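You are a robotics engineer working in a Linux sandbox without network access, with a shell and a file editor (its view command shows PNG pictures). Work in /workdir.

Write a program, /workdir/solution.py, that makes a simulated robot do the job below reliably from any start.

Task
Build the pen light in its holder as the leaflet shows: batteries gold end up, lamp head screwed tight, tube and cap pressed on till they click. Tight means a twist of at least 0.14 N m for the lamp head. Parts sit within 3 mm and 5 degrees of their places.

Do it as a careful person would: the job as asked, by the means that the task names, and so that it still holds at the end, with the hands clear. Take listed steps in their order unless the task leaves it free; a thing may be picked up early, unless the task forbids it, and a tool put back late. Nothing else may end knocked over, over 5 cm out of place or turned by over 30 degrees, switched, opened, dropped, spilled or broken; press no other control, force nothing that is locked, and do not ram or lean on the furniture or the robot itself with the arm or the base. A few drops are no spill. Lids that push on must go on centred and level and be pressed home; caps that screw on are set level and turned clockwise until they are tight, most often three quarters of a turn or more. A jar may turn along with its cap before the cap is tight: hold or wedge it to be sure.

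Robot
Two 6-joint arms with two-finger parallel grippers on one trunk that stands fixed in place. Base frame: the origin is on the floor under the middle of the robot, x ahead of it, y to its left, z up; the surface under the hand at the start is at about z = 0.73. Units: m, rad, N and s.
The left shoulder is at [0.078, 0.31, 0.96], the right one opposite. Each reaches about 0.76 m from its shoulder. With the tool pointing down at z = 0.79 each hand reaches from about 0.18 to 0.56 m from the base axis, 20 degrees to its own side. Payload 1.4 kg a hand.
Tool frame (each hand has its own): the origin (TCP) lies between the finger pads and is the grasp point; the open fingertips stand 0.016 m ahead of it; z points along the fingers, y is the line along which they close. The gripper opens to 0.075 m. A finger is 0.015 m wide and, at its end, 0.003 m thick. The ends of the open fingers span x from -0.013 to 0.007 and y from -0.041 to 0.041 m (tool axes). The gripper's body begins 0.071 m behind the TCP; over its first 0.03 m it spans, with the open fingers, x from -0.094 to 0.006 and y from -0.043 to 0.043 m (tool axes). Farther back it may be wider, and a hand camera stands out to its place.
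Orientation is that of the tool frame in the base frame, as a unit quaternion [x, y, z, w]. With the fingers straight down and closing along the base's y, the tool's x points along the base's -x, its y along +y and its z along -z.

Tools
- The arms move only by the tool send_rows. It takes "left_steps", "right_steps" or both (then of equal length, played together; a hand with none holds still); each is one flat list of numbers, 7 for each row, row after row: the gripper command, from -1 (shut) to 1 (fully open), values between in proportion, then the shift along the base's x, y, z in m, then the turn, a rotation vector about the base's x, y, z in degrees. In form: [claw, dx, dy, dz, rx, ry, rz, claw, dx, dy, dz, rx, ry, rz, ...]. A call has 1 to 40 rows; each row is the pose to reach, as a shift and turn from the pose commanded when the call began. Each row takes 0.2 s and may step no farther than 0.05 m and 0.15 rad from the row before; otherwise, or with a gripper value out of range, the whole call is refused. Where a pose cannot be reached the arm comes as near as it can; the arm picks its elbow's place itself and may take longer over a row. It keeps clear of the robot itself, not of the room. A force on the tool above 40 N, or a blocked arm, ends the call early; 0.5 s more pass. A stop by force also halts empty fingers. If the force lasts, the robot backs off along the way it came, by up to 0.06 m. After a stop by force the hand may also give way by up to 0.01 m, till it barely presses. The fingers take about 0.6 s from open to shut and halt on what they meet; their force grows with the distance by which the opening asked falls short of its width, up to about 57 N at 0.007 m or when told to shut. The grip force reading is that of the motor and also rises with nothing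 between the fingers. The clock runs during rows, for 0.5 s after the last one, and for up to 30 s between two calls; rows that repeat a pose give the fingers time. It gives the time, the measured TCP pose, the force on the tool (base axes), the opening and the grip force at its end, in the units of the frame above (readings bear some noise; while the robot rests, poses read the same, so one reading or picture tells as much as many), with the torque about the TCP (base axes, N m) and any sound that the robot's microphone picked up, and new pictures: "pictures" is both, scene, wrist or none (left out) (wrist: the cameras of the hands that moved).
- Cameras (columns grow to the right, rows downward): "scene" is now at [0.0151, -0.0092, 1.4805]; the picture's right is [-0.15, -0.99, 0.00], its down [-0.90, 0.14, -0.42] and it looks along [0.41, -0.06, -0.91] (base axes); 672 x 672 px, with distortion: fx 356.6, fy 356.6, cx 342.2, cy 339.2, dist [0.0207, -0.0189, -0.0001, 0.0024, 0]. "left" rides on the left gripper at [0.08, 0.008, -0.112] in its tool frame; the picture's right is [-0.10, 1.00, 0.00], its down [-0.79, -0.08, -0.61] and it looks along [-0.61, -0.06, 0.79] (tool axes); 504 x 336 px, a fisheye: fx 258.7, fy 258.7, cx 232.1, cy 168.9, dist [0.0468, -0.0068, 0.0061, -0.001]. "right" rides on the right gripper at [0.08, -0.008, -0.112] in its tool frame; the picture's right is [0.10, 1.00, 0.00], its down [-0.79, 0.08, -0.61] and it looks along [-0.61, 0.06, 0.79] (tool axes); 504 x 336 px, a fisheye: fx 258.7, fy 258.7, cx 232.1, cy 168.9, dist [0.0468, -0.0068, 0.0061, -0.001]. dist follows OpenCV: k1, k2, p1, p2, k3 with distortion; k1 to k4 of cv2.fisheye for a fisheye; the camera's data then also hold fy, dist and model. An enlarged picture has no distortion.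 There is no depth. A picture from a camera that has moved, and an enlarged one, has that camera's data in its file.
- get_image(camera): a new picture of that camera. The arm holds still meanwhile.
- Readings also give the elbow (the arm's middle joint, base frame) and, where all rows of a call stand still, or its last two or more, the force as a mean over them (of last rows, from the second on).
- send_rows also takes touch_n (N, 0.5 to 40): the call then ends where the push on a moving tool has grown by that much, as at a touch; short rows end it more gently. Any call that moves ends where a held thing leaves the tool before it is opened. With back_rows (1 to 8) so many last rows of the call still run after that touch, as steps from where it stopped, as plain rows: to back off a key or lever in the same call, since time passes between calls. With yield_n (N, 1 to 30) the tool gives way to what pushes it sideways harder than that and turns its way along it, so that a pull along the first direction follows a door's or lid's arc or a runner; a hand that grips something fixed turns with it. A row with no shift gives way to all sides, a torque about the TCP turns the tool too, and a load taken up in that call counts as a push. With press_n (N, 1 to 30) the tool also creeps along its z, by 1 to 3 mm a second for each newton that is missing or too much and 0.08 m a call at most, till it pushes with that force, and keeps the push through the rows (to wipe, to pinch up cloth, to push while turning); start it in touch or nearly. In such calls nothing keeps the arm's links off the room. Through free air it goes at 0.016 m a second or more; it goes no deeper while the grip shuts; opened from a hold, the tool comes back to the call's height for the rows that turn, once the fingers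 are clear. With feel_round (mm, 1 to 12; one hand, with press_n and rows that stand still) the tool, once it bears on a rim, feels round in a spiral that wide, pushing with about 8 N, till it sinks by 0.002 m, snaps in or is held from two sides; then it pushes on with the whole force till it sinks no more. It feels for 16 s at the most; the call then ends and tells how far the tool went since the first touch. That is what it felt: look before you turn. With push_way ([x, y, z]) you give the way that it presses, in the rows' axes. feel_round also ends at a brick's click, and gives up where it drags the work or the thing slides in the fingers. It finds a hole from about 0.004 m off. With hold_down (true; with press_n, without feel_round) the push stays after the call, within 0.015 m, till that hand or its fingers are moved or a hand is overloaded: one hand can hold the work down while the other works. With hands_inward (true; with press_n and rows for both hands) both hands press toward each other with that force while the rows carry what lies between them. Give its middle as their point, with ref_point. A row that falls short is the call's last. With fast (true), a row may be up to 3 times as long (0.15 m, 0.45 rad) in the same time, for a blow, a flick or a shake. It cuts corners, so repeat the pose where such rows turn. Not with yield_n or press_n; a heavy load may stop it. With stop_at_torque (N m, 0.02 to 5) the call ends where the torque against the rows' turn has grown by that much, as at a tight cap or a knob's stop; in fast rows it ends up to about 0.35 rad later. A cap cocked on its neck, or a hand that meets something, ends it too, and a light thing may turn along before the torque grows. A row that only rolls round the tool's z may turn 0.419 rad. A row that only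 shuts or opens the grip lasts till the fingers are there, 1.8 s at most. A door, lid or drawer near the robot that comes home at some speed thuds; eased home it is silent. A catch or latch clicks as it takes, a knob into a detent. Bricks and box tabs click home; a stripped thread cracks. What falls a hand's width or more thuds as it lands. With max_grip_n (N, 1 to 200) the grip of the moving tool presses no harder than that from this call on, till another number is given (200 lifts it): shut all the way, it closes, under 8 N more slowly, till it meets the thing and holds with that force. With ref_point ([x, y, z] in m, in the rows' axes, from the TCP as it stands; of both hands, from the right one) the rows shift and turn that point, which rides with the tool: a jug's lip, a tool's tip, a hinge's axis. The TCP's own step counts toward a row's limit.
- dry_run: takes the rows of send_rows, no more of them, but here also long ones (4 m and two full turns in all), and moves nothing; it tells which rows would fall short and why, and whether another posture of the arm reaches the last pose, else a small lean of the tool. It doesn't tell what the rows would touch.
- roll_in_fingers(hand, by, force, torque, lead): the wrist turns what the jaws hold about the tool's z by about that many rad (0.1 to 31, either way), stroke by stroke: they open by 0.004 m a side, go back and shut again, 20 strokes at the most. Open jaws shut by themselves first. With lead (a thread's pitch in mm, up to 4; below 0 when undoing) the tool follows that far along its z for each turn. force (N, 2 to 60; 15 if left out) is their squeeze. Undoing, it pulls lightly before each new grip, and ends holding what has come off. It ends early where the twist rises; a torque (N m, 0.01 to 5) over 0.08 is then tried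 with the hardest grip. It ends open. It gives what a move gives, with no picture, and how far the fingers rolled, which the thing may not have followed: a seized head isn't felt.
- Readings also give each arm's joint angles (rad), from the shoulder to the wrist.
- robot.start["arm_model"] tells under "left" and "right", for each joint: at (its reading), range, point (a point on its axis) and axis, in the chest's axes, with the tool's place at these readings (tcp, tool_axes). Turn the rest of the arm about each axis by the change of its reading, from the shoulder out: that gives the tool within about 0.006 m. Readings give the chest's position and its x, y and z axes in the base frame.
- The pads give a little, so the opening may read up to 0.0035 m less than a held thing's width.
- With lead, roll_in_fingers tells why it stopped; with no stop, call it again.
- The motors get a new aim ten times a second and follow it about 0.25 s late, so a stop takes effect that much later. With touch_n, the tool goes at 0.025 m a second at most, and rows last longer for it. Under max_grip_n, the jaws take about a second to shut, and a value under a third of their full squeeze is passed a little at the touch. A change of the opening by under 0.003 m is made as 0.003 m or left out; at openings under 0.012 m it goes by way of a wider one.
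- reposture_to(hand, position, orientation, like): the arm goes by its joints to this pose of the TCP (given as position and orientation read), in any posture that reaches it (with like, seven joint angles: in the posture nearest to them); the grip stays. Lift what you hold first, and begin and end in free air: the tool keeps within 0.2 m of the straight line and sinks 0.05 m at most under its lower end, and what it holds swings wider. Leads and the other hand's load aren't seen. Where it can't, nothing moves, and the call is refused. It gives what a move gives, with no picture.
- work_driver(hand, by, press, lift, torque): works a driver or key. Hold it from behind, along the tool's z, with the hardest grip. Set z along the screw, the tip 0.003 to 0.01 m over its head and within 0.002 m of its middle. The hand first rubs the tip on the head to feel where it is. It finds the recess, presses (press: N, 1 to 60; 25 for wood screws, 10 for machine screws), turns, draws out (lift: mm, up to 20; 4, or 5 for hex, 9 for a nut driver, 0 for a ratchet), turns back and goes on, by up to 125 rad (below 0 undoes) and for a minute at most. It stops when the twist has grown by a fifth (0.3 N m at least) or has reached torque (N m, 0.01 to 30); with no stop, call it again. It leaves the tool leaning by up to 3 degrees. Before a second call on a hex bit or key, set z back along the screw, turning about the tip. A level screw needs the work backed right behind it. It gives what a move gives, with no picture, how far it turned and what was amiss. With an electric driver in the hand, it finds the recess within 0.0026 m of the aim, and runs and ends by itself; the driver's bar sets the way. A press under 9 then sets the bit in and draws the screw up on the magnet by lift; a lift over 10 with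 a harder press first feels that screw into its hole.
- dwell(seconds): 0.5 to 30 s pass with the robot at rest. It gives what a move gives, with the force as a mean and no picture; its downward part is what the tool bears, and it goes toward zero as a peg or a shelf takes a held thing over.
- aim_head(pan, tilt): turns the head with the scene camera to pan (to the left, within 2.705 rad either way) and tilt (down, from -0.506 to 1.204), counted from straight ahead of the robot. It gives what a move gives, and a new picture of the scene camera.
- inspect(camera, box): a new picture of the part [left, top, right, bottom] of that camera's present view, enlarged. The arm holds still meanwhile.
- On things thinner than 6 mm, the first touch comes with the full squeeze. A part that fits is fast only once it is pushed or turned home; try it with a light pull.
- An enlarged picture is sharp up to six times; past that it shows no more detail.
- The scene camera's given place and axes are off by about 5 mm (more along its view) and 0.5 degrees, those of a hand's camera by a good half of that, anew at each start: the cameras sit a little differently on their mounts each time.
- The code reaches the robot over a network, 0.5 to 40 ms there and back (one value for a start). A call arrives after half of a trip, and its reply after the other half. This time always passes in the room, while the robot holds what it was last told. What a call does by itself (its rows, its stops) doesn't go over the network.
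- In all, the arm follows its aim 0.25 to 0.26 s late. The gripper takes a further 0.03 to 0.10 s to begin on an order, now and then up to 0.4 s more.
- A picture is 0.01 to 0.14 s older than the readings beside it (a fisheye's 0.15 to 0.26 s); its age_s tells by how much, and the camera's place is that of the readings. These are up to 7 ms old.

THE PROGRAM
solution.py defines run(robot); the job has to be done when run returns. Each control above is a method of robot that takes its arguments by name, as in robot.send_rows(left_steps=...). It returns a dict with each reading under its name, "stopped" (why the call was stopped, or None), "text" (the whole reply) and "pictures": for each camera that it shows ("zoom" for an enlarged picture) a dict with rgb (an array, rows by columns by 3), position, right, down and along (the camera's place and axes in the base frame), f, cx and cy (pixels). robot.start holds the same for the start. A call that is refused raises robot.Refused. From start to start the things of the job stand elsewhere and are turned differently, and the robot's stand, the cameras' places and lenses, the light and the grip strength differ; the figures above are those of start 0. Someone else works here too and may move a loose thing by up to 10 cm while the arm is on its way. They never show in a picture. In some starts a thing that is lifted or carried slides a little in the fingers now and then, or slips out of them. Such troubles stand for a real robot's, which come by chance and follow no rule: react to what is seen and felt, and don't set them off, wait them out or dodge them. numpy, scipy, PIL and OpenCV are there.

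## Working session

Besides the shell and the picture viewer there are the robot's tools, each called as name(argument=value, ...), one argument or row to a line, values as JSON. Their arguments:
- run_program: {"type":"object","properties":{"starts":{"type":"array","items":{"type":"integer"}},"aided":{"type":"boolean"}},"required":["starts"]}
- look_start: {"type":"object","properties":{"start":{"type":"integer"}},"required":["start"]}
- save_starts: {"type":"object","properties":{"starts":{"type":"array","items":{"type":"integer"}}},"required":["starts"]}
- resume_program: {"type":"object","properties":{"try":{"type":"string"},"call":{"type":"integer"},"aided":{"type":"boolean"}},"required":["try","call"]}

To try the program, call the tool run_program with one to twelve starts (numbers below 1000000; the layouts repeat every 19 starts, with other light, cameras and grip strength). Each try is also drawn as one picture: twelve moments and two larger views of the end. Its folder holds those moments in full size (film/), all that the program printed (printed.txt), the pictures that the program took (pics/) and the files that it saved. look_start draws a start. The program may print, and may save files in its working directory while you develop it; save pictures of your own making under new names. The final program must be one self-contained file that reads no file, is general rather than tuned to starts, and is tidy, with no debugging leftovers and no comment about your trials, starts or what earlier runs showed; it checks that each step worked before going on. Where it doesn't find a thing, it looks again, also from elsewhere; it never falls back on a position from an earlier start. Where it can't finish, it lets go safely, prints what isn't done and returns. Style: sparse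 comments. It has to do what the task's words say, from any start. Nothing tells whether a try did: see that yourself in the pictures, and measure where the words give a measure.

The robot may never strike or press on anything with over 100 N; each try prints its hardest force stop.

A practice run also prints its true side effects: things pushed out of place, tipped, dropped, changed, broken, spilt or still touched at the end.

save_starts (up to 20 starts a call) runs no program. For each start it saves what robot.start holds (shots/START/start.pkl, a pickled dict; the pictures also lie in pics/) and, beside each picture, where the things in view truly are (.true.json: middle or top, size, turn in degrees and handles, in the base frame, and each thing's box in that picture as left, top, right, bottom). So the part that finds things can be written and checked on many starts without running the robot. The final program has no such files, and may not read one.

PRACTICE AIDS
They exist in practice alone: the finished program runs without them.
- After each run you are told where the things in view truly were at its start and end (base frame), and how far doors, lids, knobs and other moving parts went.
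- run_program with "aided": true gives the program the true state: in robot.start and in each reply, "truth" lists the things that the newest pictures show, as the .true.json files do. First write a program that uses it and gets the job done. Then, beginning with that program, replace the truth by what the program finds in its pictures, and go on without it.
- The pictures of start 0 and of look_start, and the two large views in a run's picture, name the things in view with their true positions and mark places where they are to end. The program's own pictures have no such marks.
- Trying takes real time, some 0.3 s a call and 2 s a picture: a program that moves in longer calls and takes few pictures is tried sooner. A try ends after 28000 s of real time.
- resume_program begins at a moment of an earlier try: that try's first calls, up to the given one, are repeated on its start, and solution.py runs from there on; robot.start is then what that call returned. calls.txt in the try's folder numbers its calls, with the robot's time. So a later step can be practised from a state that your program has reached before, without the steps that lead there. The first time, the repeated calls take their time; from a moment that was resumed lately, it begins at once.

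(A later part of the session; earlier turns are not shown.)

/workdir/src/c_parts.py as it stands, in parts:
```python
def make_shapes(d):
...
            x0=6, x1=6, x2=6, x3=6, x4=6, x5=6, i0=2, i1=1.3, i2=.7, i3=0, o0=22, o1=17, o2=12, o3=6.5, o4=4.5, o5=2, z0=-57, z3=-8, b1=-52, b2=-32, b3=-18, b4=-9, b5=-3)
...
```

```bash
cd /workdir && cat src/b_shape.py src/c_parts.py src/d_vision.py
```

```text
# ---------------------------------------------------------------- shapes

# How the colour changes on crossing an edge inward; ANY takes every change.
NONE, ANY, LIGHT, DARK, RED, GREEN, GOLD, GLASS = range(8)
CUES = np.array([[0, 0, 0], [0, 0, 0], [0.3, 0.4, 0.3], [-0.3, -0.4, -0.3], [1, -1.1, 0],
                 [-1, 1.05, 0], [0.7, 0, -1], [-0.9, 0, 1.3]], np.float32)


def ring(radius, z, half_side=0.0, count=48):
    angle = (np.arange(count) + 0.5) * 2 * np.pi / count
    way = np.c_[np.cos(angle), np.sin(angle)]
    return np.c_[way * radius + np.sign(way) * half_side, np.full(count, z)]


def rect(x0, x1, y0, y1, z):
    return np.array([[x1, y1, z], [x0, y1, z], [x0, y0, z], [x1, y0, z]], float)


class Shape:
    """Sampled edges and convex pieces of a rigid thing. Measures are given in mm."""

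    def __init__(self):
        self.edges = np.zeros((0, 7, 3))  # point, tangent, two normals, two inward ways, three cues
        self.hulls = []
        self.corners = np.zeros((0, 3))

    def solid(self, points):
        points = np.reshape(points, (-1, 3)) / 1000.0
        self.hulls.append(np.unique(ConvexHull(points).equations.round(6), axis=0))
        self.corners = np.r_[self.corners, points]
        return self

    def loft(self, rings, cues, creases=None, spacing=0.002):
        """A skin over the rings: a silhouette cue for each band, and cues for rings seen face on."""
        rings = np.array(rings) / 1000.0
        after = np.roll(rings, -1, 1)
        middle = (rings[:-1] + rings[1:] + after[:-1] + after[1:]) / 4
        normal = unit(np.cross(after[1:] - rings[:-1], rings[1:] - after[:-1]))
        rows = [self.edges]

        def add(a, b, middles, normals, marks):
            tangent = unit(b - a)
            ways = [unit(np.cross(tangent, np.cross(m - a, tangent))) for m in middles]
            counts = np.maximum(np.round(norm(b - a) / spacing), 1).astype(int) * any(marks)
            share = np.concatenate([(np.arange(n) + 0.5) / max(n, 1) for n in counts])
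            row = np.repeat(np.stack([a, tangent, *normals, *ways, a * 0 + marks], 1), counts, 0)
            row[:, 0] += share[:, None] * np.repeat(b - a, counts, 0)
            rows.append(row)

        for k, cue in enumerate(cues):
            if rings[k + 1, 0, 2] != rings[k, 0, 2]:
                add(rings[k], rings[k + 1], (middle[k], np.roll(middle[k], 1, 0)),
                    (normal[k], np.roll(normal[k], 1, 0)), (cue, cue, NONE))
            if k:
                add(rings[k], after[k], middle[k - 1:k + 1], normal[k - 1:k + 1],
                    (cues[k - 1], cue, (creases or {}).get(k, NONE)))
        self.edges = np.concatenate(rows)
        return self

    def lathe(self, profile, cues, creases=None):
        return self.loft([ring(r, z) for r, z in profile], cues, creases)

    def drum(self, radius, low, high):
        return self.solid([ring(radius, low, count=24), ring(radius, high, count=24)])

    def box(self, x0, x1, y0, y1, low, high, cue):
        x, y = (x0 + x1) / 2, (y0 + y1) / 2
        walls = [rect(x0, x1, y0, y1, low), rect(x0, x1, y0, y1, high)]
        rings = [rect(x, x, y, y, low), *walls, rect(x, x, y, y, high)]
        return self.loft(rings, [cue] * 3, spacing=0.003).solid(walls)

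    def outline(self, eye):
        """Points, tangents, inward ways and cues of the edges that face the eye."""
        e = self.edges
        ray = eye - e[:, 0]
        one, two = (ray * e[:, 2]).sum(1) > 0, (ray * e[:, 3]).sum(1) > 0
        cue = np.select([one & two, one, two], [e[:, 6, 2], e[:, 6, 0], e[:, 6, 1]], NONE).astype(int)
        inward = np.where(one[:, None], e[:, 4], e[:, 5])
        inward = np.where((one & two)[:, None], inward, -unit(e[:, 2] + e[:, 3]))
        keep = cue != NONE
        return e[keep, 0], e[keep, 1], inward[keep], cue[keep]

    def hides(self, eye, points, margin):
        hidden = np.zeros(len(points), bool)
        for planes in self.hulls:
            start = planes[:, :3] @ eye + planes[:, 3] - margin
            slope = (points - eye) @ planes[:, :3].T + 1e-12
            at = -start / slope
            enter = np.where(slope < 0, at, 0).max(1, initial=0)
            hidden |= enter < np.where(slope > 0, at, 1).min(1, initial=1)
        return hidden


class Body:
    """A shape, or a bare frame, posed in its parent or else in the base frame."""

    def __init__(self, shape, T, parent=None):
        self.shape, self.T, self.parent = shape, T, parent

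    @property
    def world(self):
        return self.parent.world @ self.T if self.parent else self.T

    def lineage(self):
        return [self] + (self.parent.lineage() if self.parent else [])

    def attach(self, parent):
        self.T, self.parent = inv(parent.world) @ self.world if parent else self.world, parent


def make_shapes(d):
    S = {}
    S['holder'] = (Shape().box(-d['hw'], d['hw'], -d['hw'], d['hw'], 0, d['hh'], DARK)
                   .box(-d['tw'], d['tw'], -d['tl'], d['tl'], 0, d['th'], DARK))
    c = d['gw'] - d['gr']
    body = [ring(d['gr'], -87, c, 24), ring(d['gr'], d['gs'] - 1.5, c, 24), ring(d['gr'] - 1.5, d['gs'], c, 24)]
    S['grip'] = (Shape().loft(body + [ring(0, d['gs'], 0, 24)], [ANY] * 3).solid(body)
                 .lathe([(d['nt'], d['gs']), (d['nt'], -4), (d['nr'], -3), (d['nr'], 0), (d['ni'], 0), (0, 0)],
                        [ANY, NONE, ANY, ANY, NONE], {4: LIGHT}).drum(d['nr'], -14, 0))
    r = d['br']
    S['battery'] = (Shape().lathe([(0, 0), (r, 0), (r, d['bg']), (r, d['bh']), (0, d['bh'])],
                                  [GREEN, GREEN, GOLD, GOLD], {2: GREEN}).drum(r, 0, 44))
    S['block'] = Shape().box(-d['kl'], d['kl'], -d['kw'], d['kw'], 0, d['kh'], ANY)
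    r, s = d['lr'], d['sr']
    S['head'] = (Shape().lathe([(0, 0), (r, 0), (r, 2), (d['lq'], 2.5), (d['lq'], d['lh'] - 2.5), (r, d['lh'] - 2), (r, d['lh']), (s, d['lh']), (s, d['sh'] - 1.5),
                                (s - 1.5, d['sh']), (0, d['sh'])],
                               [DARK] * 7 + [NONE, ANY, ANY], {7: DARK}).drum(r, 0, d['lh']).drum(s, 0, d['sh']).drum(5.5, 0, 36))
    r = d['ur']
    S['tube'] = (Shape().lathe([(0, 0), (r, 0), (r, d['ub']), (r, 112 - d['ub']), (r, 112), (0, 112)],
                               [ANY, ANY, GLASS, ANY, ANY], {1: ANY, 2: ANY, 3: ANY, 4: ANY})
                 .lathe([(d['ui'], 8), (d['ui'], 104)], [GLASS]))
    S['tube'].corners = Shape().drum(r, 0, 112).corners
    r = d['nlr']
    S['liner'] = Shape().lathe([(0, 0), (r, 0), (r, d['nlh']), (d['nli'], d['nlh']), (0, d['nlh'])], [RED] * 3 + [NONE], {3: LIGHT}).drum(r, 0, 100)
    r = d['cr']
    S['cap'] = Shape().lathe([(0, 0), (r, 0), (r, d['cs']), (d['ct'], d['ch']), (0, d['ch'])], [RED] * 4).solid(
        [ring(r, 0, count=24), ring(r, d['cs'], count=24), ring(d['ct'], d['ch'], count=24)])
    rings = [rect(-88, d['x0'], d['i0'], d['o0'], d['z0']), rect(d['b1'], d['x1'], d['i1'], d['o1'], -42), rect(d['b2'], d['x2'], d['i2'], d['o2'], -25),
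             rect(d['b3'], d['x3'], d['i3'], d['o3'], d['z3']), rect(d['b4'], d['x4'], 0, d['o4'], 3), rect(d['b5'], d['x5'], 0, d['o5'], 16)]
    for name, flip in (('finger+', 1), ('finger-', -1)):
        rs = [(q * [1, flip, 1])[::flip] for q in rings]
        S[name] = Shape().loft(rs + [np.tile(rs[-1].mean(0), (4, 1))], [DARK] * 6, spacing=0.0015)
        for a, b in zip(rs, rs[1:]):
            S[name].solid([a, b])
    return S


DIMS = dict(hw=29.5, hh=36, tw=11, tl=52, th=4, gw=18.5, gr=6, gs=-13, nt=15.4, nr=15, ni=13.4, br=5.2, bg=30, bh=43.3,
            kl=65, kw=22, kh=18, lr=18.5, lq=18.9, lh=23, sr=14.5, sh=32, ur=17, ub=3, ui=15, nlr=14, nli=12.8, nlh=100, cr=20, cs=16, ct=17, ch=18.5,
            x0=6, x1=6, x2=6, x3=6, x4=6, x5=6, i0=2, i1=1.3, i2=.7, i3=0, o0=22, o1=17, o2=12, o3=6.5, o4=4.5, o5=2, z0=-57, z3=-8, b1=-52, b2=-32, b3=-18, b4=-9, b5=-3)
DIMS.update(hw=30,hh=36,tw=11.7,tl=52,th=4,gw=18,gr=7.5,gs=-12,nt=15.55,nr=15.3,ni=13.5,br=5.15,bg=31,bh=43.6,lr=18.9,lq=19.4,lh=23.3,sr=14.5,sh=31.8,ur=17,ub=3,ui=14.9,nlr=14.1,nli=12.8,cr=19.8,cs=16.1,ct=17,ch=19)


# ---------------------------------------------------------------- fitting shapes to pictures

def spread(shift_mm, turn_deg):
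    """The covariance of a pose from its standard deviations."""
    return np.diag(np.r_[np.ones(3) * shift_mm / 1000, np.radians(np.ones(3) * turn_deg)] ** 2 + 1e-12)


class View:
    """An enlarged, undistorted picture and the camera frame that it was taken from."""

    def __init__(self, picture, camera, gain):
        self.camera, self.f = camera, picture["f"]
        self.centre = np.array([picture["cx"], picture["cy"]])
        self.rgb = cv2.GaussianBlur((picture["rgb"] * gain).astype(np.float32), (0, 0), 0.9)
        self.size = len(self.rgb)
        self.responses = {}
        self.slopes = None

    def project(self, points):
        local = apply(inv(self.camera.world), points)
        return self.centre + self.f * local[..., :2] / np.maximum(local[..., 2:], 1e-3)

    def on_level(self, pixels, z):
        T = self.camera.world
        flat = (np.asarray(pixels, float) - self.centre) / self.f
        ray = flat @ T[:3, :2].T + T[:3, 2]
        return T[:3, 3] + ray * (z - T[2, 3]) / ray[..., 2:]

    def sample(self, image, pixels):
        return cv2.remap(image, pixels.astype(np.float32), None, cv2.INTER_LINEAR,
                         borderMode=cv2.BORDER_REPLICATE)

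    def response(self, cue, sector):
        """At half size: how well each place shows an edge with this cue and inward direction."""
        if self.slopes is None:
            small = self.rgb[::2, ::2]
            level = cv2.blur(small.mean(2), (7, 7))[..., None] + 30
            self.slopes = [cv2.Sobel(small, -1, 1 - i, i) / 8 / level for i in (0, 1)]
        if (cue, sector) not in self.responses:
            cos, sin = float(np.cos(sector * np.pi / 12)), float(np.sin(sector * np.pi / 12))
            gx, gy = self.slopes
            across, along = gx * cos + gy * sin, gy * cos - gx * sin
            if cue == ANY:
                strength = 0.6 * (norm(across) - 1.5 * norm(along))
            else:
                strength = across @ CUES[cue] - 1.5 * np.abs(along @ CUES[cue])
            strength = np.maximum(strength - 0.005, 0)
            strength = cv2.dilate(strength / (strength + 0.02), np.ones((2, 2)))
            self.responses[cue, sector] = cv2.blur(strength, (2, 2), anchor=(0, 0))
        return self.responses[cue, sector]


class Outline:
    """The edges of a body that one view should show."""

    def __init__(self, view, body, others, border=3):
        self.view, self.body = view, body
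        eye, T = view.camera.world[:3, 3], body.world
        local, tangent, inward, cue = body.shape.outline(apply(inv(T), eye))
        points = apply(T, local)
        pixels = view.project(points)
        keep = ((pixels > border) & (pixels < view.size - 1 - border)).all(1)
        keep &= ~body.shape.hides(apply(inv(T), eye), local, -0.0005)
        self.facing = keep.sum()
        for other in others:
            if other is not body and keep.any():
                back = inv(other.world)
                keep[keep] = ~other.shape.hides(apply(back, eye), apply(back, points[keep]), 0.0008)
        self.local, self.pixels, self.cue = local[keep], pixels[keep], cue[keep]
        ahead, inside = (view.project(apply(T, self.local + 1e-4 * way[keep])) - self.pixels
                         for way in (tangent, inward))
        self.normal = unit(ahead)[:, ::-1] * [1, -1]
        self.normal *= np.sign((self.normal * inside).sum(1))[:, None]

    def __len__(self):
        return len(self.cue)

    def offsets(self, reach):
        """For each point, how many pixels inward its edge is seen, and how clearly (0 to 1)."""
        steps = np.arange(-int(2 * reach) - 3, int(2 * reach) + 4)
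        line = self.pixels[:, None] + steps[:, None] * self.normal[:, None]
        beside = (self.normal[:, ::-1] * [1.5, -1.5])[:, None]
        colour = sum(self.view.sample(self.view.rgb, line + k * beside) for k in (-1, 0, 1)) / 3
        slope = (colour[:, 2:] - colour[:, :-2]) / 2 / (colour.mean((1, 2), keepdims=True) + 30)
        edge = np.where((self.cue == ANY)[:, None], 0.6 * norm(slope), (slope * CUES[self.cue][:, None]).sum(2))
        before, here, after = edge[:, :-2], edge[:, 1:-1], edge[:, 2:]
        place = steps[2:-2] + 0.5 * (after - before) / np.maximum(2 * here - before - after, 1e-6)
        clear = np.maximum(here - 0.006, 0) * ((here > before) & (here >= after))
        clear = clear / (clear + 0.015)
        best = np.arange(len(self)), (clear * np.exp(-0.5 * (place / reach) ** 2)).argmax(1)
        return np.clip(place[best], -50, 50), clear[best]

    def support(self, within=1.5):
        """The share of the outline that the picture confirms."""
        if len(self) < 8:
            return 0.0
        offset, clear = self.offsets(within)
        return float(((np.abs(offset) < within) & (clear > 0.15)).mean())

    def rows(self, directions, free):
        """How each point moves along its direction in the picture as the free bodies move."""
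        camera = self.view.camera
        points = apply(self.body.world, self.local)
        local = apply(inv(camera.world), points)
        pull = np.c_[directions, -(directions * local[:, :2]).sum(1) / local[:, 2]] * self.view.f / local[:, 2:]
        pull = pull @ camera.world[:3, :3].T
        blocks = []
        for body in free:
            sign = (body in self.body.lineage()) - (body in camera.lineage())
            axes = body.parent.world[:3, :3] if body.parent else np.eye(3)
            blocks += [sign * pull @ axes, sign * np.cross(points - body.world[:3, 3], pull) @ axes]
        return np.hstack(blocks)

    def flow(self, free):
        return np.stack([self.rows(np.tile(axis, (len(self), 1)), free) for axis in np.eye(2)], 1)


class Fit:
    """Moves the free bodies, within their covariances, till outlines lie on the edges in the views."""

    def __init__(self, free, occluders):
        self.free, self.occluders = list(free), occluders
        self.start = [body.T for body in free]
        self.prior = np.zeros((6 * len(free), 6 * len(free)))
        for i, cov in enumerate(free.values()):
            self.prior[6 * i:6 * i + 6, 6 * i:6 * i + 6] = np.linalg.inv(cov)
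        self.information = self.prior
        self.pins = []

    def step(self, rows, errors, weights):
        rows, errors, weights = np.concatenate(rows), np.concatenate(errors), np.concatenate(weights)
        away = np.concatenate([gap(T, body.T) for T, body in zip(self.start, self.free)])
        self.information = self.prior + rows.T @ (rows * weights[:, None])
        change = np.linalg.solve(self.information, rows.T @ (weights * errors) - self.prior @ away)
        for body, part in zip(self.free, change.reshape(-1, 6)):
            body.T = moved(body.T, part)

    def covariance(self, body):
        at = 6 * self.free.index(body)
        return np.linalg.inv(self.information)[at:at + 6, at:at + 6]

    def search(self, view, bodies):
        """Tries the warps and shifts of the outlines that the uncertainty allows, and pins them at the best."""
        lines = [line for line in (Outline(view, body, self.occluders) for body in bodies) if len(line)]
        if sum(map(len, lines)) < 12:
            return
        pixels, normal, cue = (np.concatenate([getattr(line, key) for line in lines])
                               for key in ("pixels", "normal", "cue"))
        flow = np.concatenate([line.flow(self.free) for line in lines])
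        flow = flow @ np.linalg.cholesky(np.linalg.inv(self.information))
        drift = flow.mean(0)
        _, sizes, modes = np.linalg.svd(np.einsum("na,nak->nk", normal, flow - drift), full_matrices=False)
        sizes, modes = sizes[:4] / np.sqrt(len(cue)) + 1e-9, modes[:4]
        for pitch in 2.5 * 1.2 ** np.arange(20):
            ticks = [np.arange(-int(2.8 * size / pitch), int(2.8 * size / pitch) + 1) * pitch / size for size in sizes]
            if np.prod([len(t) for t in ticks]) < 700:
                break
        grid = np.stack(np.meshgrid(*ticks), -1).reshape(-1, len(ticks))
        used = modes[[len(t) > 1 for t in ticks]]
        scatter = drift @ drift.T - drift @ used.T @ used @ drift.T + 9 * np.eye(2)
        half = np.minimum(1.8 * np.sqrt(np.diag(scatter)), 110).astype(int)
        shifts = 2.0 * np.stack(np.meshgrid(*(np.arange(-h, h + 1) for h in half)), -1)
        unlikely = 0.004 * ((shifts @ np.linalg.inv(scatter)) * shifts).sum(-1)
        pick = np.linspace(0, len(cue) - 1, min(len(cue), 150)).astype(int)
        sectors = np.round(np.arctan2(normal[pick, 1], normal[pick, 0]) * 12 / np.pi).astype(int) % 24
        maps = [view.response(c, s) for c, s in zip(cue[pick], sectors)]
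        (high, wide), size, best = unlikely.shape, len(maps[0]), (-np.inf,)
        for amounts in grid[norm(grid) < 3.3]:
            warp = flow @ (amounts @ modes)
            corners = np.round((pixels + warp)[pick] / 2).astype(int) - half
            total = np.zeros(unlikely.shape, np.float32)
            for (x, y), response in zip(corners.tolist(), maps):
                x0, y0, x1, y1 = max(x, 0), max(y, 0), min(x + wide, size), min(y + high, size)
                if x1 > x0 and y1 > y0:
                    total[y0 - y:y1 - y, x0 - x:x1 - x] += response[y0:y1, x0:x1]
            total = total / len(pick) - unlikely - 0.004 * amounts @ amounts
            if total.max() > best[0]:
                best = total.max(), pixels + warp + shifts.reshape(-1, 2)[total.argmax()]
        self.pins += zip(lines, np.split(best[1], np.cumsum([len(line) for line in lines])))
        for _ in range(3):
            rows = [line.flow(self.free).reshape(2 * len(line), -1) for line, _ in self.pins]
            errors = [(goal - line.view.project(apply(line.body.world, line.local))).ravel()
                      for line, goal in self.pins]
            self.step(rows, errors, [np.full(len(e), 0.003) for e in errors])

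    def refine(self, views, bodies, reaches=(6, 5, 4, 3, 2.5, 2, 1.5, 1.5, 1.5)):
        for reach in reaches:
            rows, errors, weights = [], [], []
            for line in (Outline(view, body, self.occluders) for view in views for body in bodies):
                if len(line):
                    offset, clear = line.offsets(reach)
                    rows.append(line.rows(line.normal, self.free))
                    errors.append(offset)
                    weights.append(0.5 * clear / (1 + (offset / reach) ** 2) ** 2 / reach)
            if rows:
                self.step(rows, errors, weights)
```

```bash
cd /workdir && cat dev/exphead.py dev/exp5.py dev/vis.py dev/mock.py dev/mont.py
```

```text
import pickle, time
def reading(r,side): return pose(r[side+'_position'],Rotation.from_quat(r[side+'_orientation']).as_matrix())
class A:
    def __init__(s,robot,side):
        s.robot=robot; s.side=side; s.cmd=reading(robot.start,side); s.claw=1; s.log=[]
    def go(s,T,n=None,hold=2,**kw):
        g=gap(s.cmd,T); n=n or int(max(norm(g[:3])/0.035,norm(g[3:])/0.12))+1
        rows=[]
        for i in list(range(1,n+1))+[n]*hold: rows+=[s.claw,*(g[:3]*i/n),*np.degrees(g[3:]*i/n)]
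        r=s.robot.send_rows(**{s.side+'_steps':[float(x) for x in rows]},**kw); s.cmd=T
        s.log.append((T,{k:v for k,v in r.items() if k!='pictures'}))
        if r['stopped']: print(r['text'])
        return r

def cam_pose(p): return pose(p['position'],np.stack([p['right'],p['down'],p['along']],1))
def rawpix(p,X):
    c=apply(inv(cam_pose(p)),np.atleast_2d(X)); K=np.array([[p['f'],0,p['cx']],[0,p['fy'],p['cy']],[0,0,1]])
    if p['model']=='fisheye': return cv2.fisheye.projectPoints(c[None],np.zeros(3),np.zeros(3),K,np.array(p['dist']))[0][0]
    return cv2.projectPoints(c,np.zeros(3),np.zeros(3),K,np.array(p['dist']))[0][:,0]
def zoom(robot,name,p,X,size):
    u=rawpix(p,X)[0]; h=p['f']*size/2/norm(np.array(X)-p['position'])
    return robot.inspect(camera=name,box=[float(v) for v in [u[0]-h,u[1]-h,u[0]+h,u[1]+h]])
def extra(r): return [l for l in r['text'].split('\n') if not l.startswith(('left_','left joints','right_','right joints','chest','head','time'))]
class B:
    def __init__(s,robot,side):
        s.robot=robot; s.side=side; s.cmd=reading(robot.start,side); s.claw=1; s.log=[]; s.r=robot.start
    @property
    def q(s): return joints_for(s.side,reading(s.r,s.side))
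    @property
    def qc(s): return joints_for(s.side,s.cmd)
    def send(s,Ts,tag='',**kw):
        rows=[]
        for T in Ts:
            g=gap(s.cmd,T); rows+=[s.claw,*g[:3],*np.degrees(g[3:])]
        s.r=r=s.robot.send_rows(**{s.side+'_steps':[float(x) for x in rows]},**kw); s.cmd=Ts[-1]
        s.log.append((tag,s.cmd,{k:v for k,v in r.items() if k!='pictures'}))
        return r
    def goq(s,q,tag='',hold=0,**kw):
        q0=s.qc; n=int(max(np.abs(q-q0).sum()/.14,norm(gap(s.cmd,tool_pose(s.side,q))[:3])/.035))+1
        return s.send([tool_pose(s.side,q0+(q-q0)*i/n) for i in list(range(1,n+1))+[n]*hold],tag,**kw)
    def go(s,T,tag='',**kw): return s.goq(joints_for(s.side,T),tag,**kw)
    def line(s,d,n,tag='',hold=0,**kw):
        return s.send([moved(s.cmd,np.array(d)*i/n) for i in list(range(1,n+1))+[n]*hold],tag,**kw)
GRIP={0:(.535,-.15),1:(.535,0),2:(.535,0),8:(.535,-.05)}
def run(robot):
    arms={s:B(robot,s) for s in SIDES}
    sc=robot.aim_head(pan=0,tilt=0.95)['pictures']['scene']
    park=lambda s: pose([.25,.48 if s=='left' else -.48,1.0],tool_axes(45 if s=='left' else -45,20))
    for s in SIDES: arms[s].go(park(s))
    r=robot.inspect(camera='scene',box=[170,190,510,530])
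    peg=[t for t in r['truth']+robot.start['truth'] if t['name']=='blue liner'][0]['centre']; g=np.array([peg[0]+.045,peg[1]+.23,.821])
    zoom(robot,'scene',sc,g-[0,0,.04],.16)
    rng=np.random.default_rng(1); out=[]
    for s in SIDES:
        A=arms[s]; n=0
        while n<14:
            h=rng.uniform(-100,100);t=rng.uniform(5,65); R=tool_axes(h,t)@exp_rot([0,0,rng.normal()*.2])
            T=pose(g+[0,0,.04]-R[:,2]*rng.uniform(0.02,.12),R); q=joints_for(s,T)
            if not ((q>Q_LOW+[0,.1,.3,.15,.15,.15])&(q<Q_HIGH-.15)).all() or apply(T,[.08,0,-.112])[2]<.875: continue
            q2=q-[0,.15,0,0,0,0]; n+=1
            A.claw=[1,.4,-.2,-.7][n%4]
            A.goq(q2); r=A.goq(q)
            p=robot.inspect(camera=s,box=[92,0,372,280])['pictures']['zoom']
            out.append((s,g,A.cmd,r,p)); A.goq(q2)
        A.go(park(s))
    pickle.dump(out,open('log.pkl','wb'))
import json
from PIL import Image
def load_pic(f):
    p=json.load(open(f[:-4]+'.json')); p={k:(np.array(v) if isinstance(v,list) else v) for k,v in p.items()}
    p['rgb']=np.array(Image.open(f).convert('RGB')); return p
def cam_T(p):
    u,_,v=np.linalg.svd(np.stack([p['right'],p['down'],p['along']],1)); return pose(p['position'],u@v)
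def overlay(view,bodies,occ,s=2,crop=True,size=600):
    im=cv2.resize(np.clip(view.rgb,0,255).astype(np.uint8),None,fx=s,fy=s,interpolation=cv2.INTER_CUBIC); allp=[]
    for b in bodies:
        o=Outline(view,b,occ)
        if not len(o): continue
        off,cl=o.offsets(1.5); allp.append(o.pixels)
        for u,f,c in zip(o.pixels,off,cl):
            cv2.circle(im,tuple(np.round(((u+.5)*s-.5)*8).astype(int)),10,(0,255,0) if abs(f)<1.5 and c>.15 else (255,0,0),-1,cv2.LINE_AA,3)
    if crop and allp:
        a=np.concatenate(allp)*s; c=(a.min(0)+a.max(0))/2; h=min((a.max(0)-a.min(0)).max()/2+25*s,len(im)/2); c=np.clip(c,h,len(im)-h)
        im=im[int(c[1]-h):int(c[1]+h),int(c[0]-h):int(c[0]+h)]
    return cv2.resize(im,(size,size),interpolation=cv2.INTER_AREA)
def sheet(ims,f,cols=3):
    while len(ims)%cols: ims=ims+[ims[0]*0]
    Image.fromarray(np.vstack([np.hstack(ims[i:i+cols]) for i in range(0,len(ims),cols)])).save(f)
import sys,pickle,os,runpy,numpy as np
from scipy.spatial.transform import Rotation as Ro
S=runpy.run_path('/workdir/solution.py')
class Refused(Exception): pass
class M:
    Refused=Refused
    def __init__(s,n):
        s.start=pickle.load(open(f'/workdir/shots/{n}/start.pkl','rb')); s.r=dict(s.start)
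    def send_rows(s,**kw):
        s.r=dict(s.r)
        for side in ['left','right']:
            if side+'_steps' not in kw: continue
            rows=np.array(kw[side+'_steps']).reshape(-1,7); assert len(rows)<=40,len(rows)
            p0=np.array(s.r[side+'_position']);R0=Ro.from_quat(s.r[side+'_orientation']);p,R=p0,R0
            for r in rows:
                p1=p0+r[1:4];R1=Ro.from_rotvec(r[4:],degrees=True)*R0
                assert np.linalg.norm(p1-p)<.05 and (R1*R.inv()).magnitude()<.15,(p1-p,(R1*R.inv()).magnitude())
                p,R=p1,R1; q=S['joints_for'](side,S['pose'](p,R.as_matrix()))
                assert (q>S['Q_LOW']).all() and (q<S['Q_HIGH']).all(),q
            s.r[side+'_position']=list(p);s.r[side+'_orientation']=list(R.as_quat())
        return s.r
    def __getattr__(s,n): return lambda **k: s.r
os.chdir('/tmp'); S['run'](M(int(sys.argv[1]))); print('mock ok')
import sys
from PIL import Image, ImageDraw
# usage: mont.py out cols width files...
out=sys.argv[1]; cols=int(sys.argv[2]); w=int(sys.argv[3]); fs=sys.argv[4:]
ims=[]
for f in fs:
    box=None
    if '@' in f:
        f,b=f.split('@'); box=[int(x) for x in b.split(',')]
    im=Image.open(f).convert('RGB')
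    if box: im=im.crop(box)
    im=im.resize((w,int(im.height*w/im.width)),Image.LANCZOS)
    p=f.split('/')
    ImageDraw.Draw(im).text((2,2),(p[-3] if len(p)>2 else '')+'/'+p[-1],fill=(0,255,0))
    ims.append(im)
rows=(len(ims)+cols-1)//cols
hs=[max(i.height for i in ims[r*cols:(r+1)*cols]) for r in range(rows)]
M=Image.new('RGB',(cols*w,sum(hs)))
for k,im in enumerate(ims): M.paste(im,((k%cols)*w,sum(hs[:k//cols])))
M.save(out)
```

View /workdir/start0/pics/000_scene.png

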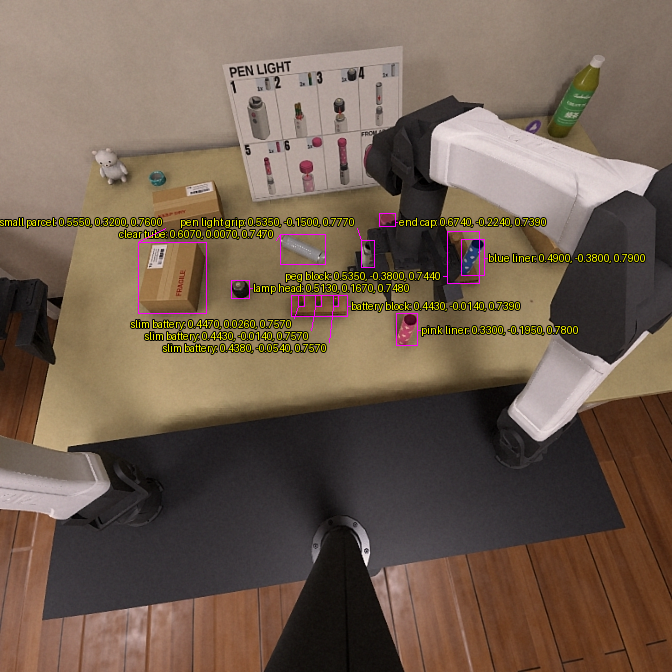

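```bash
cd /workdir && ls runs/012_start8 runs/012_start8/pics runs/011_start0/pics shots/0 shots/0/pics tmp; cat shots/0/pics/*scene.true.json | head -150; cat dev/bundle.py
```

```text
runs/011_start0/pics:
000_left.json
000_left.png
000_right.json
000_right.png
000_scene.json
000_scene.png
001_scene.json
001_scene.png
005_right.json
005_right.png
006_zoom.json
006_zoom.png
007_zoom.json
007_zoom.png
009_zoom.json
009_zoom.png
014_zoom.json
014_zoom.png
016_zoom.json
016_zoom.png
018_zoom.json
018_zoom.png
020_zoom.json
020_zoom.png
021_zoom.json
021_zoom.png
025_zoom.json
025_zoom.png
026_zoom.json
026_zoom.png
031_zoom.json
031_zoom.png
032_zoom.json
032_zoom.png
037_zoom.json
037_zoom.png
038_zoom.json
038_zoom.png
043_zoom.json
043_zoom.png
044_zoom.json
044_zoom.png

runs/012_start8:
calls.txt
film
film.png
log.pkl
pics
printed.txt
solution.py

runs/012_start8/pics:
000_left.json
000_left.png
000_right.json
000_right.png
000_scene.json
000_scene.png
001_scene.json
001_scene.png
005_zoom.json
005_zoom.png
006_zoom.json
006_zoom.png
010_zoom.json
010_zoom.png
015_zoom.json
015_zoom.png
020_zoom.json
020_zoom.png
025_zoom.json
025_zoom.png
030_zoom.json
030_zoom.png
035_zoom.json
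035_zoom.png
040_zoom.json
040_zoom.png
045_zoom.json
045_zoom.png
050_zoom.json
050_zoom.png
054_zoom.json
054_zoom.png
060_zoom.json
060_zoom.png
065_zoom.json
065_zoom.png
070_zoom.json
070_zoom.png
075_zoom.json
075_zoom.png
081_zoom.json
081_zoom.png
086_zoom.json
086_zoom.png
092_zoom.json
092_zoom.png
097_zoom.json
097_zoom.png
102_zoom.json
102_zoom.png
106_zoom.json
106_zoom.png
111_zoom.json
111_zoom.png
115_zoom.json
115_zoom.png
120_zoom.json
120_zoom.png
125_zoom.json
125_zoom.png
130_zoom.json
130_zoom.png
134_zoom.json
134_zoom.png
139_zoom.json
139_zoom.png
143_zoom.json
143_zoom.png

shots/0:
pics
start.pkl

shots/0/pics:
000_left.json
000_left.png
000_left.true.json
000_right.json
000_right.png
000_right.true.json
000_scene.json
000_scene.png
000_scene.true.json

tmp:
a.png
b.png
{"time_s": 0.0, "things": [{"name": "slim battery", "centre": [0.447, 0.026, 0.757], "size": [0.01, 0.01, 0.044], "yaw": -97.0, "tilt": 0, "foot_top_z": [0.735, 0.779], "box": [298, 295, 304, 306]}, {"name": "slim battery", "centre": [0.443, -0.014, 0.757], "size": [0.01, 0.01, 0.044], "yaw": -97.0, "tilt": 0, "foot_top_z": [0.735, 0.779], "box": [315, 295, 321, 306]}, {"name": "slim battery", "centre": [0.438, -0.054, 0.757], "size": [0.01, 0.01, 0.044], "yaw": -97.0, "tilt": 0, "foot_top_z": [0.735, 0.779], "box": [333, 295, 338, 306]}, {"name": "pink liner", "centre": [0.33, -0.195, 0.78], "size": [0.028, 0.028, 0.1], "yaw": -147.0, "tilt": 0, "foot_top_z": [0.73, 0.83], "box": [396, 313, 417, 345]}, {"name": "lamp head", "centre": [0.513, 0.167, 0.748], "size": [0.038, 0.038, 0.036], "yaw": -172.0, "tilt": 0, "foot_top_z": [0.73, 0.766], "box": [231, 280, 249, 298]}, {"name": "clear tube", "centre": [0.607, 0.007, 0.747], "size": [0.034, 0.034, 0.112], "yaw": 142.0, "tilt":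 90, "foot_top_z": [0.73, 0.764], "box": [280, 234, 325, 264]}, {"name": "end cap", "centre": [0.674, -0.224, 0.739], "size": [0.04, 0.04, 0.019], "yaw": -150.0, "tilt": 0, "foot_top_z": [0.73, 0.749], "box": [379, 213, 395, 226]}, {"name": "battery block", "centre": [0.443, -0.014, 0.739], "size": [0.13, 0.044, 0.018], "yaw": -97.0, "tilt": 0, "foot_top_z": [0.73, 0.748], "box": [291, 295, 347, 316]}, {"name": "pen light grip", "centre": [0.535, -0.15, 0.777], "size": [0.037, 0.037, 0.087], "yaw": -90.0, "tilt": 0, "foot_top_z": [0.734, 0.821], "box": [361, 240, 374, 267]}, {"name": "blue liner", "centre": [0.49, -0.38, 0.79], "size": [0.028, 0.028, 0.1], "yaw": -90.0, "tilt": 0, "foot_top_z": [0.74, 0.84], "box": [461, 239, 484, 275]}, {"name": "small parcel", "centre": [0.555, 0.32, 0.76], "size": [0.16, 0.11, 0.06], "yaw": -6.0, "tilt": 0, "foot_top_z": [0.73, 0.79], "box": [138, 242, 206, 313]}, {"name": "peg block", "centre": [0.535, -0.38, 0.744], "size": [0.06, 0.15, 0.028], "yaw": -90.0, "tilt": 0, "foot_top_z": [0.73, 0.758], "box": [447, 231, 479, 283]}]}def bundle(out,D,keys,make,reaches=(8,6,5,4,3,3,2,2,1.5,1.5,1.5),sig=1.5):
    D0=dict(D)
    for reach in reaches:
        S=make(D); dS={k:make({**D,k:D[k]+1e-3}) for k in keys}
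        n=len(keys); H=np.eye(n)/sig**2; g=np.array([D0[k]-D[k] for k in keys])/sig**2; keep=[]
        for vs,bs,F in out:
            vs=vs if isinstance(vs,list) else [vs]
            for b in bs: b.shape=S[b.name]
            A=[];B=[];E=[];Wt=[]
            for v in vs:
              for b in bs:
                o=Outline(v,b,F.occluders)
                if not len(o): continue
                from scipy.spatial import cKDTree
                idx=cKDTree(b.shape.edges[:,0]).query(o.local)[1]
                Bk=np.zeros((len(o),n))
                for i,k in enumerate(keys):
                    e=dS[k][b.name].edges
                    if len(e)!=len(b.shape.edges): continue
                    Bk[:,i]=((v.project(apply(b.world,e[idx,0]))-o.pixels)*o.normal).sum(1)/1e-3
                off,cl=o.offsets(reach); A.append(o.rows(o.normal,F.free));B.append(Bk);E.append(off);Wt.append(.5*cl/(1+(off/reach)**2)**2/reach)
            A,B,E,Wt=map(np.concatenate,(A,B,E,Wt))
            away=np.concatenate([gap(T,b.T) for T,b in zip(F.start,F.free)])
            Ai=np.linalg.inv(F.prior+A.T@(A*Wt[:,None])); AB=A.T@(B*Wt[:,None]); ga=A.T@(Wt*E)-F.prior@away
            H+=B.T@(B*Wt[:,None])-AB.T@Ai@AB; g+=B.T@(Wt*E)-AB.T@Ai@ga; keep.append((F,Ai,AB,ga))
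        x=np.linalg.solve(H,g)
        for k,d in zip(keys,x): D[k]+=d
        for F,Ai,AB,ga in keep:
            for b,p in zip(F.free,(Ai@(ga-AB@x)).reshape(-1,6)): b.T=moved(b.T,p)
    sd=np.sqrt(np.diag(np.linalg.inv(H)))
    print(', '.join(f'{k}={D[k]:.2f}(±{s:.2f})' for k,s in zip(keys,sd)))
    S=make(D)
    for vs,bs,F in out:
        for b in bs: b.shape=S[b.name]
```

```bash
cd /workdir && python3 dev/mont.py tmp/a.png 5 300 runs/012_start8/pics/{010,015,020,025,030,081,086,092,097,102,106,111,115,120,125}_zoom.png; python3 dev/mont.py tmp/b.png 3 504 runs/011_start0/pics/{014,016,018,020,006,007}_zoom.png; cat dev/dims2.py
```

```text
__name__='x'; exec(open('dev/dims.py').read()); exec(open('dev/bundle.py').read())
CASES+=[('003','007','holder grip'),('007','020','cap'),('003','013','liner')]
out=setup()
bundle(out,DIMS,'hw hh tw tl th gw gr gs nt nr ni br bg bh kw kh lr lq lh sr sh ur ub ui nlr nli cr cs ct ch'.split(),make_shapes)
for v,bs,F in out: print([(b.name,round(Outline(v,b,bs).support(),2)) for b in bs],gap(F.start[0],v.camera.T)*[1e3,1e3,1e3,57.3,57.3,57.3])
sheet([overlay(v,bs,bs,size=450) for v,bs,F in [out[i] for i in (0,1,2,4,5,6,7,8)]],'tmp/a.png',4)
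```

View /workdir/tmp/a.png

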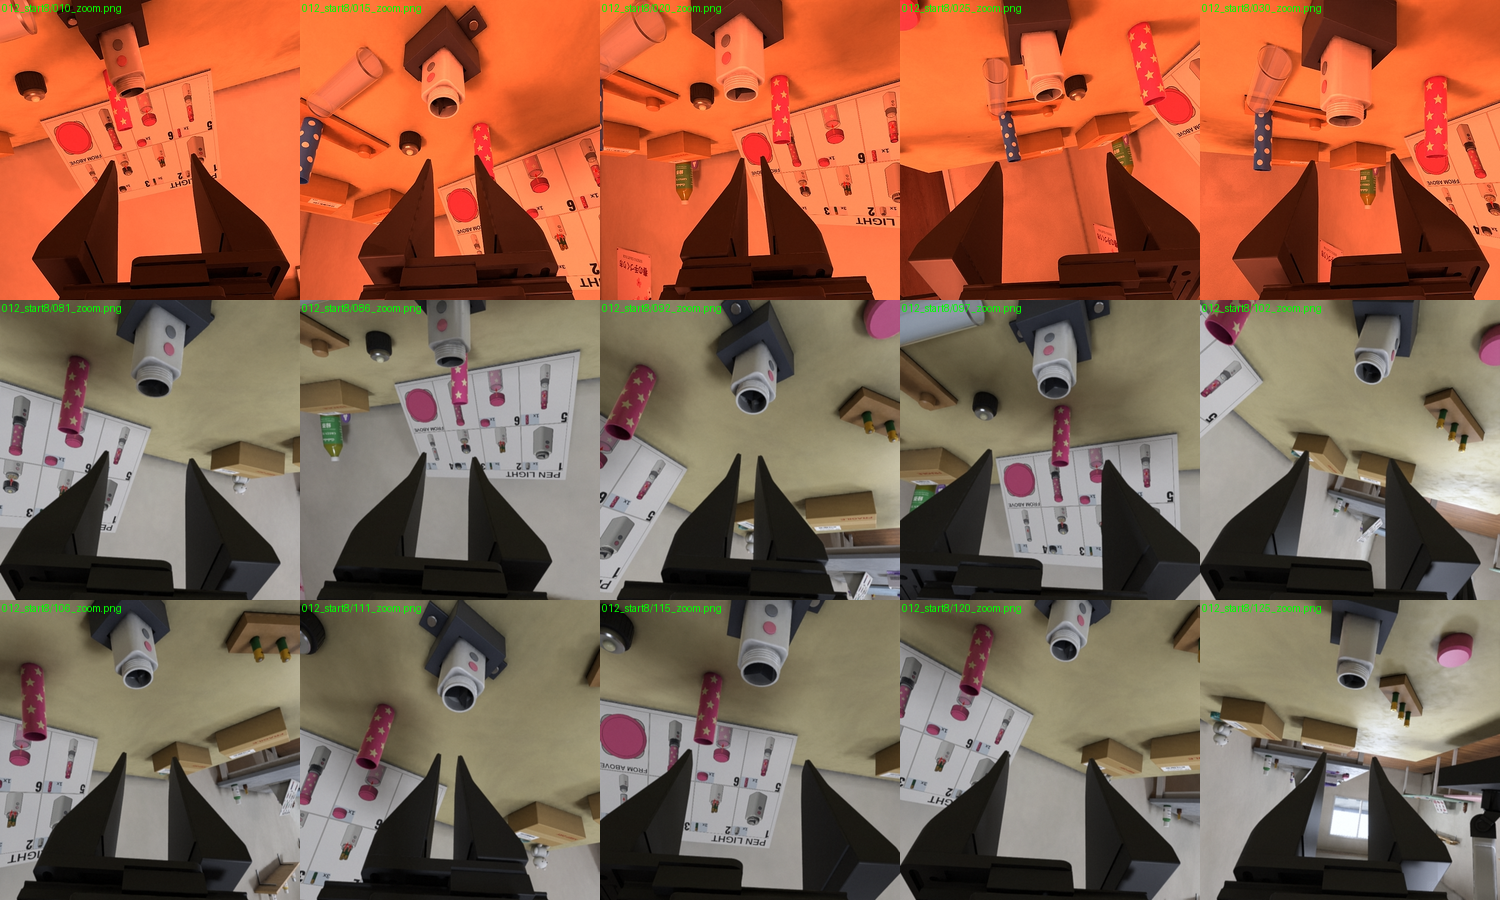

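View /workdir/tmp/b.png

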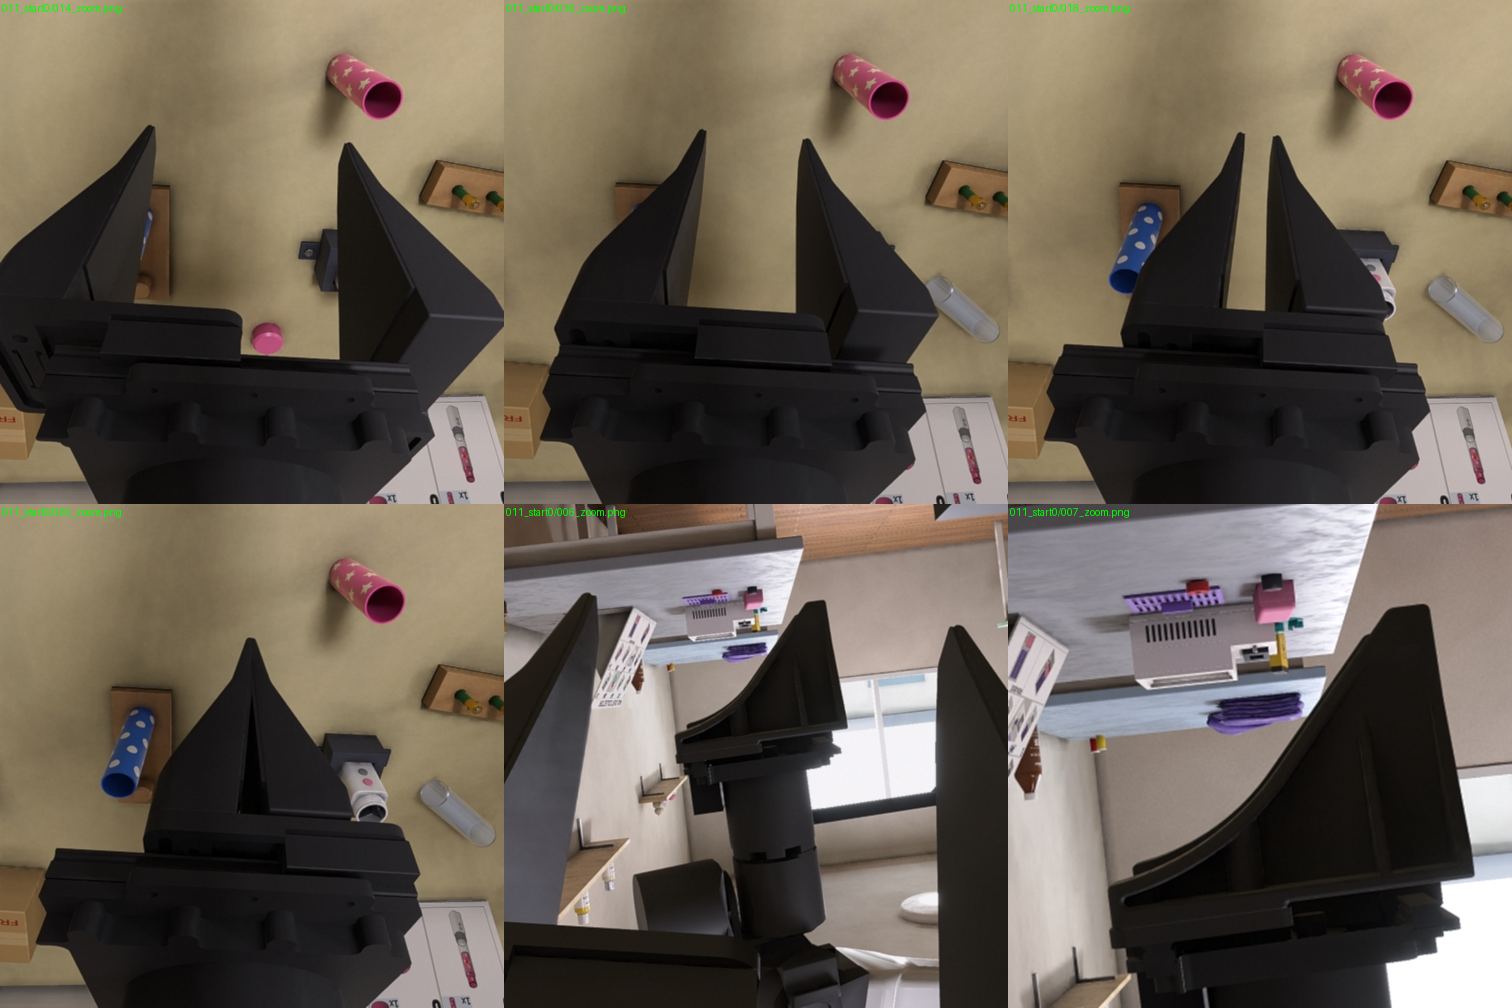

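```bash
cd /workdir && cat dev/dims.py; cat > dev/an5.py <<'E'
for f in ['src/a_kin.py','src/b_shape.py','src/c_parts.py','src/d_vision.py','dev/vis.py']: exec(open(f).read())
import pickle
np.set_printoptions(precision=1,suppress=True,linewidth=200)
S=make_shapes(DIMS)
L=pickle.load(open('runs/012_start8/log.pkl','rb'))
tr={t['name']:t for t in json.load(open('shots/8/pics/000_scene.true.json'))['things']}
lay=json.load(open('dev/layouts.json'))
print(lay['8'] if isinstance(lay,dict) else lay[8])
print(L[0][3].keys(), L[0][4].keys())
print(L[0][3]['text'])
E
python3 dev/an5.py
```

```text
for f in ['src/a_kin.py','src/b_shape.py','src/c_parts.py','src/d_vision.py','dev/vis.py']: exec(open(f).read())
import time
np.set_printoptions(precision=2,suppress=True,linewidth=200)
S=make_shapes(DIMS)
Rz=lambda a: exp_rot([0,0,np.radians(a)])
def tube(c,yaw):
    R=Rz(yaw)@exp_rot([0,np.pi/2,0]); return pose(np.array(c)-R[:,2]*.056,R)
W={'holder':[pose([.535,-.15,.73])],'grip':[pose([.535,-.15,.821])],'block':[pose([.443,-.014,.73],Rz(-97))],
 'battery':[pose([.443,-.014,.73],Rz(-97))@pose([x,0,.005]) for x in(-.04,0,.04)],'head':[pose([.513,.167,.73])],'liner':[pose([.33,-.195,.73])],'cap':[pose([.674,-.224,.73])],'tube':[tube([.607,.007,.747],52)]}
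CASES=[('011','021','holder grip'),('011','025','holder grip'),('011','031','holder grip'),('003','008','block battery'),('007','032','block battery'),('003','009','head'),('007','038','head'),('003','010','tube'),('007','044','tube'),('003','011','cap'),('011','037','cap'),('007','026','liner'),('011','043','liner')]
def setup():
  out=[]
  for run,n,names in CASES:
    p=load_pic(f'runs/{run}_start0/pics/{n}_zoom.png'); cam=Body(None,cam_T(p)); v=View(p,cam,np.ones(3))
    bs=[];
    for k in names.split():
        for T in W[k]: b=Body(S[k],T); b.name=k; bs.append(b)
    scene=v.size==672
    free={cam:spread(5,.6) if scene else spread(10,4)}
    for b in bs[1:]: free[b]=spread([.7,.7,.05],[1,1,1])
    t=time.time(); F=Fit(free,bs); T0=cam.T
    F.search(v,bs); t1=time.time(); F.refine([v],bs)
    print(n,names,[round(Outline(v,b,bs).support(),2) for b in bs],gap(T0,cam.T)*[1e3,1e3,1e3,57.3,57.3,57.3],round(t1-t,2),round(time.time()-t1,2))
    out.append((v,bs,F))
  return out
if __name__=='__main__':
    out=setup()
    sheet([overlay(v,bs,bs,size=450) for v,bs,F in out[:12]],'tmp/a.png',4)
[{'name': 'slim battery', 'centre': [0.399, 0.156, 0.757], 'size': [0.01, 0.01, 0.044], 'yaw': -52.0, 'tilt': 0, 'foot_top_z': [0.735, 0.779], 'box': [252, 121, 262, 138]}, {'name': 'slim battery', 'centre': [0.423, 0.125, 0.757], 'size': [0.01, 0.01, 0.044], 'yaw': -52.0, 'tilt': 0, 'foot_top_z': [0.735, 0.779], 'box': [233, 139, 241, 156]}, {'name': 'slim battery', 'centre': [0.448, 0.093, 0.757], 'size': [0.01, 0.01, 0.044], 'yaw': -52.0, 'tilt': 0, 'foot_top_z': [0.735, 0.779], 'box': [215, 156, 222, 174]}, {'name': 'pink liner', 'centre': [0.685, -0.092, 0.78], 'size': [0.028, 0.028, 0.1], 'yaw': 57.0, 'tilt': 0, 'foot_top_z': [0.73, 0.83]}, {'name': 'lamp head', 'centre': [0.623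, -0.203, 0.748], 'size': [0.038, 0.038, 0.036], 'yaw': 30.0, 'tilt': 0, 'foot_top_z': [0.73, 0.766]}, {'name': 'clear tube', 'centre': [0.483, -0.172, 0.747], 'size': [0.034, 0.034, 0.112], 'yaw': 175.0, 'tilt': 90, 'foot_top_z': [0.73, 0.764], 'box': [55, 183, 114, 207]}, {'name': 'end cap', 'centre': [0.413, -0.019, 0.739], 'size': [0.04, 0.04, 0.019], 'yaw': 171.0, 'tilt': 0, 'foot_top_z': [0.73, 0.749], 'box': [132, 134, 157, 161]}, {'name': 'battery block', 'centre': [0.423, 0.125, 0.739], 'size': [0.13, 0.044, 0.018], 'yaw': -52.0, 'tilt': 0, 'foot_top_z': [0.73, 0.748], 'box': [197, 99, 279, 176]}, {'name': 'blue liner', 'centre': [0.49, -0.28, 0.79], 'size': [0.028, 0.028, 0.1], 'yaw': -90.0, 'tilt': 0, 'foot_top_z': [0.74, 0.84], 'box': [15, 194, 57, 245]}, {'name': 'pen light grip', 'centre': [0.535, -0.05, 0.777], 'size': [0.037, 0.037, 0.087], 'yaw': -90.0, 'tilt': 0, 'foot_top_z': [0.734, 0.821]}, {'name': 'peg block', 'centre': [0.535, -0.28, 0.744], 'size': [0.06, 0.15, 0.028], 'yaw': -90.0, 'tilt': 0, 'foot_top_z': [0.73, 0.758], 'box': [31, 184, 82, 241]}, {'name': 'small parcel', 'centre': [0.555, 0.42, 0.76], 'size': [0.16, 0.11, 0.06], 'yaw': -6.0, 'tilt': 0, 'foot_top_z': [0.73, 0.79], 'box': [366, 140, 444, 230]}]
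dict_keys(['stopped', 'text', 'time', 'left_position', 'left_orientation', 'left_ft_force', 'left_ft_torque', 'left_width', 'left_grasp_force', 'left_joint angles', 'left_elbow', 'right_position', 'right_orientation', 'right_ft_force', 'right_ft_torque', 'right_width', 'right_grasp_force', 'right_joint angles', 'right_elbow', "left joints allow a turn about the tool's z of", 'chest position', 'chest axes', 'head pan, tilt', 'truth', 'pictures']) dict_keys(['position', 'right', 'down', 'along', 'f', 'cx', 'cy', 'age_s', 'rgb'])
time: 19.7
left_position: [0.4289, -0.0519, 0.9168]
left_orientation: [0.019, 0.861, 0.024, 0.508]
left_ft_force: [-1.0, 2.4, -0.3]
left_ft_torque: [-0.04, 0.04, -0.05]
left_width: 0.0531
left_grasp_force: 0.0
left_joint angles: [0.972, 0.517, 0.0, 1.709, 0.138, 2.398, 0.572]
left_elbow: [0.1449, 0.176, 1.1889]
right_position: [0.2522, -0.4781, 0.9995]
right_orientation: [0.379, 0.91, -0.058, 0.156]
right_ft_force: [1.8, -1.1, 1.8]
right_ft_torque: [0.03, 0.01, 0.0]
right_width: 0.075
right_grasp_force: 0.0
right_joint angles: [-0.754, -0.18, 0.0, 1.906, 1.079, 1.569, 0.035]
right_elbow: [0.0399, -0.2819, 1.2199]
left joints allow a turn about the tool's z of: [2.618, -1.396]
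chest position: [-0.0, -0.0, 0.96]
chest axes: [[1.0, 0.0, 0.0], [0.0, 1.0, 0.0], [0.0, 0.0, 1.0]]
head pan, tilt: [-0.002, 0.949]
```

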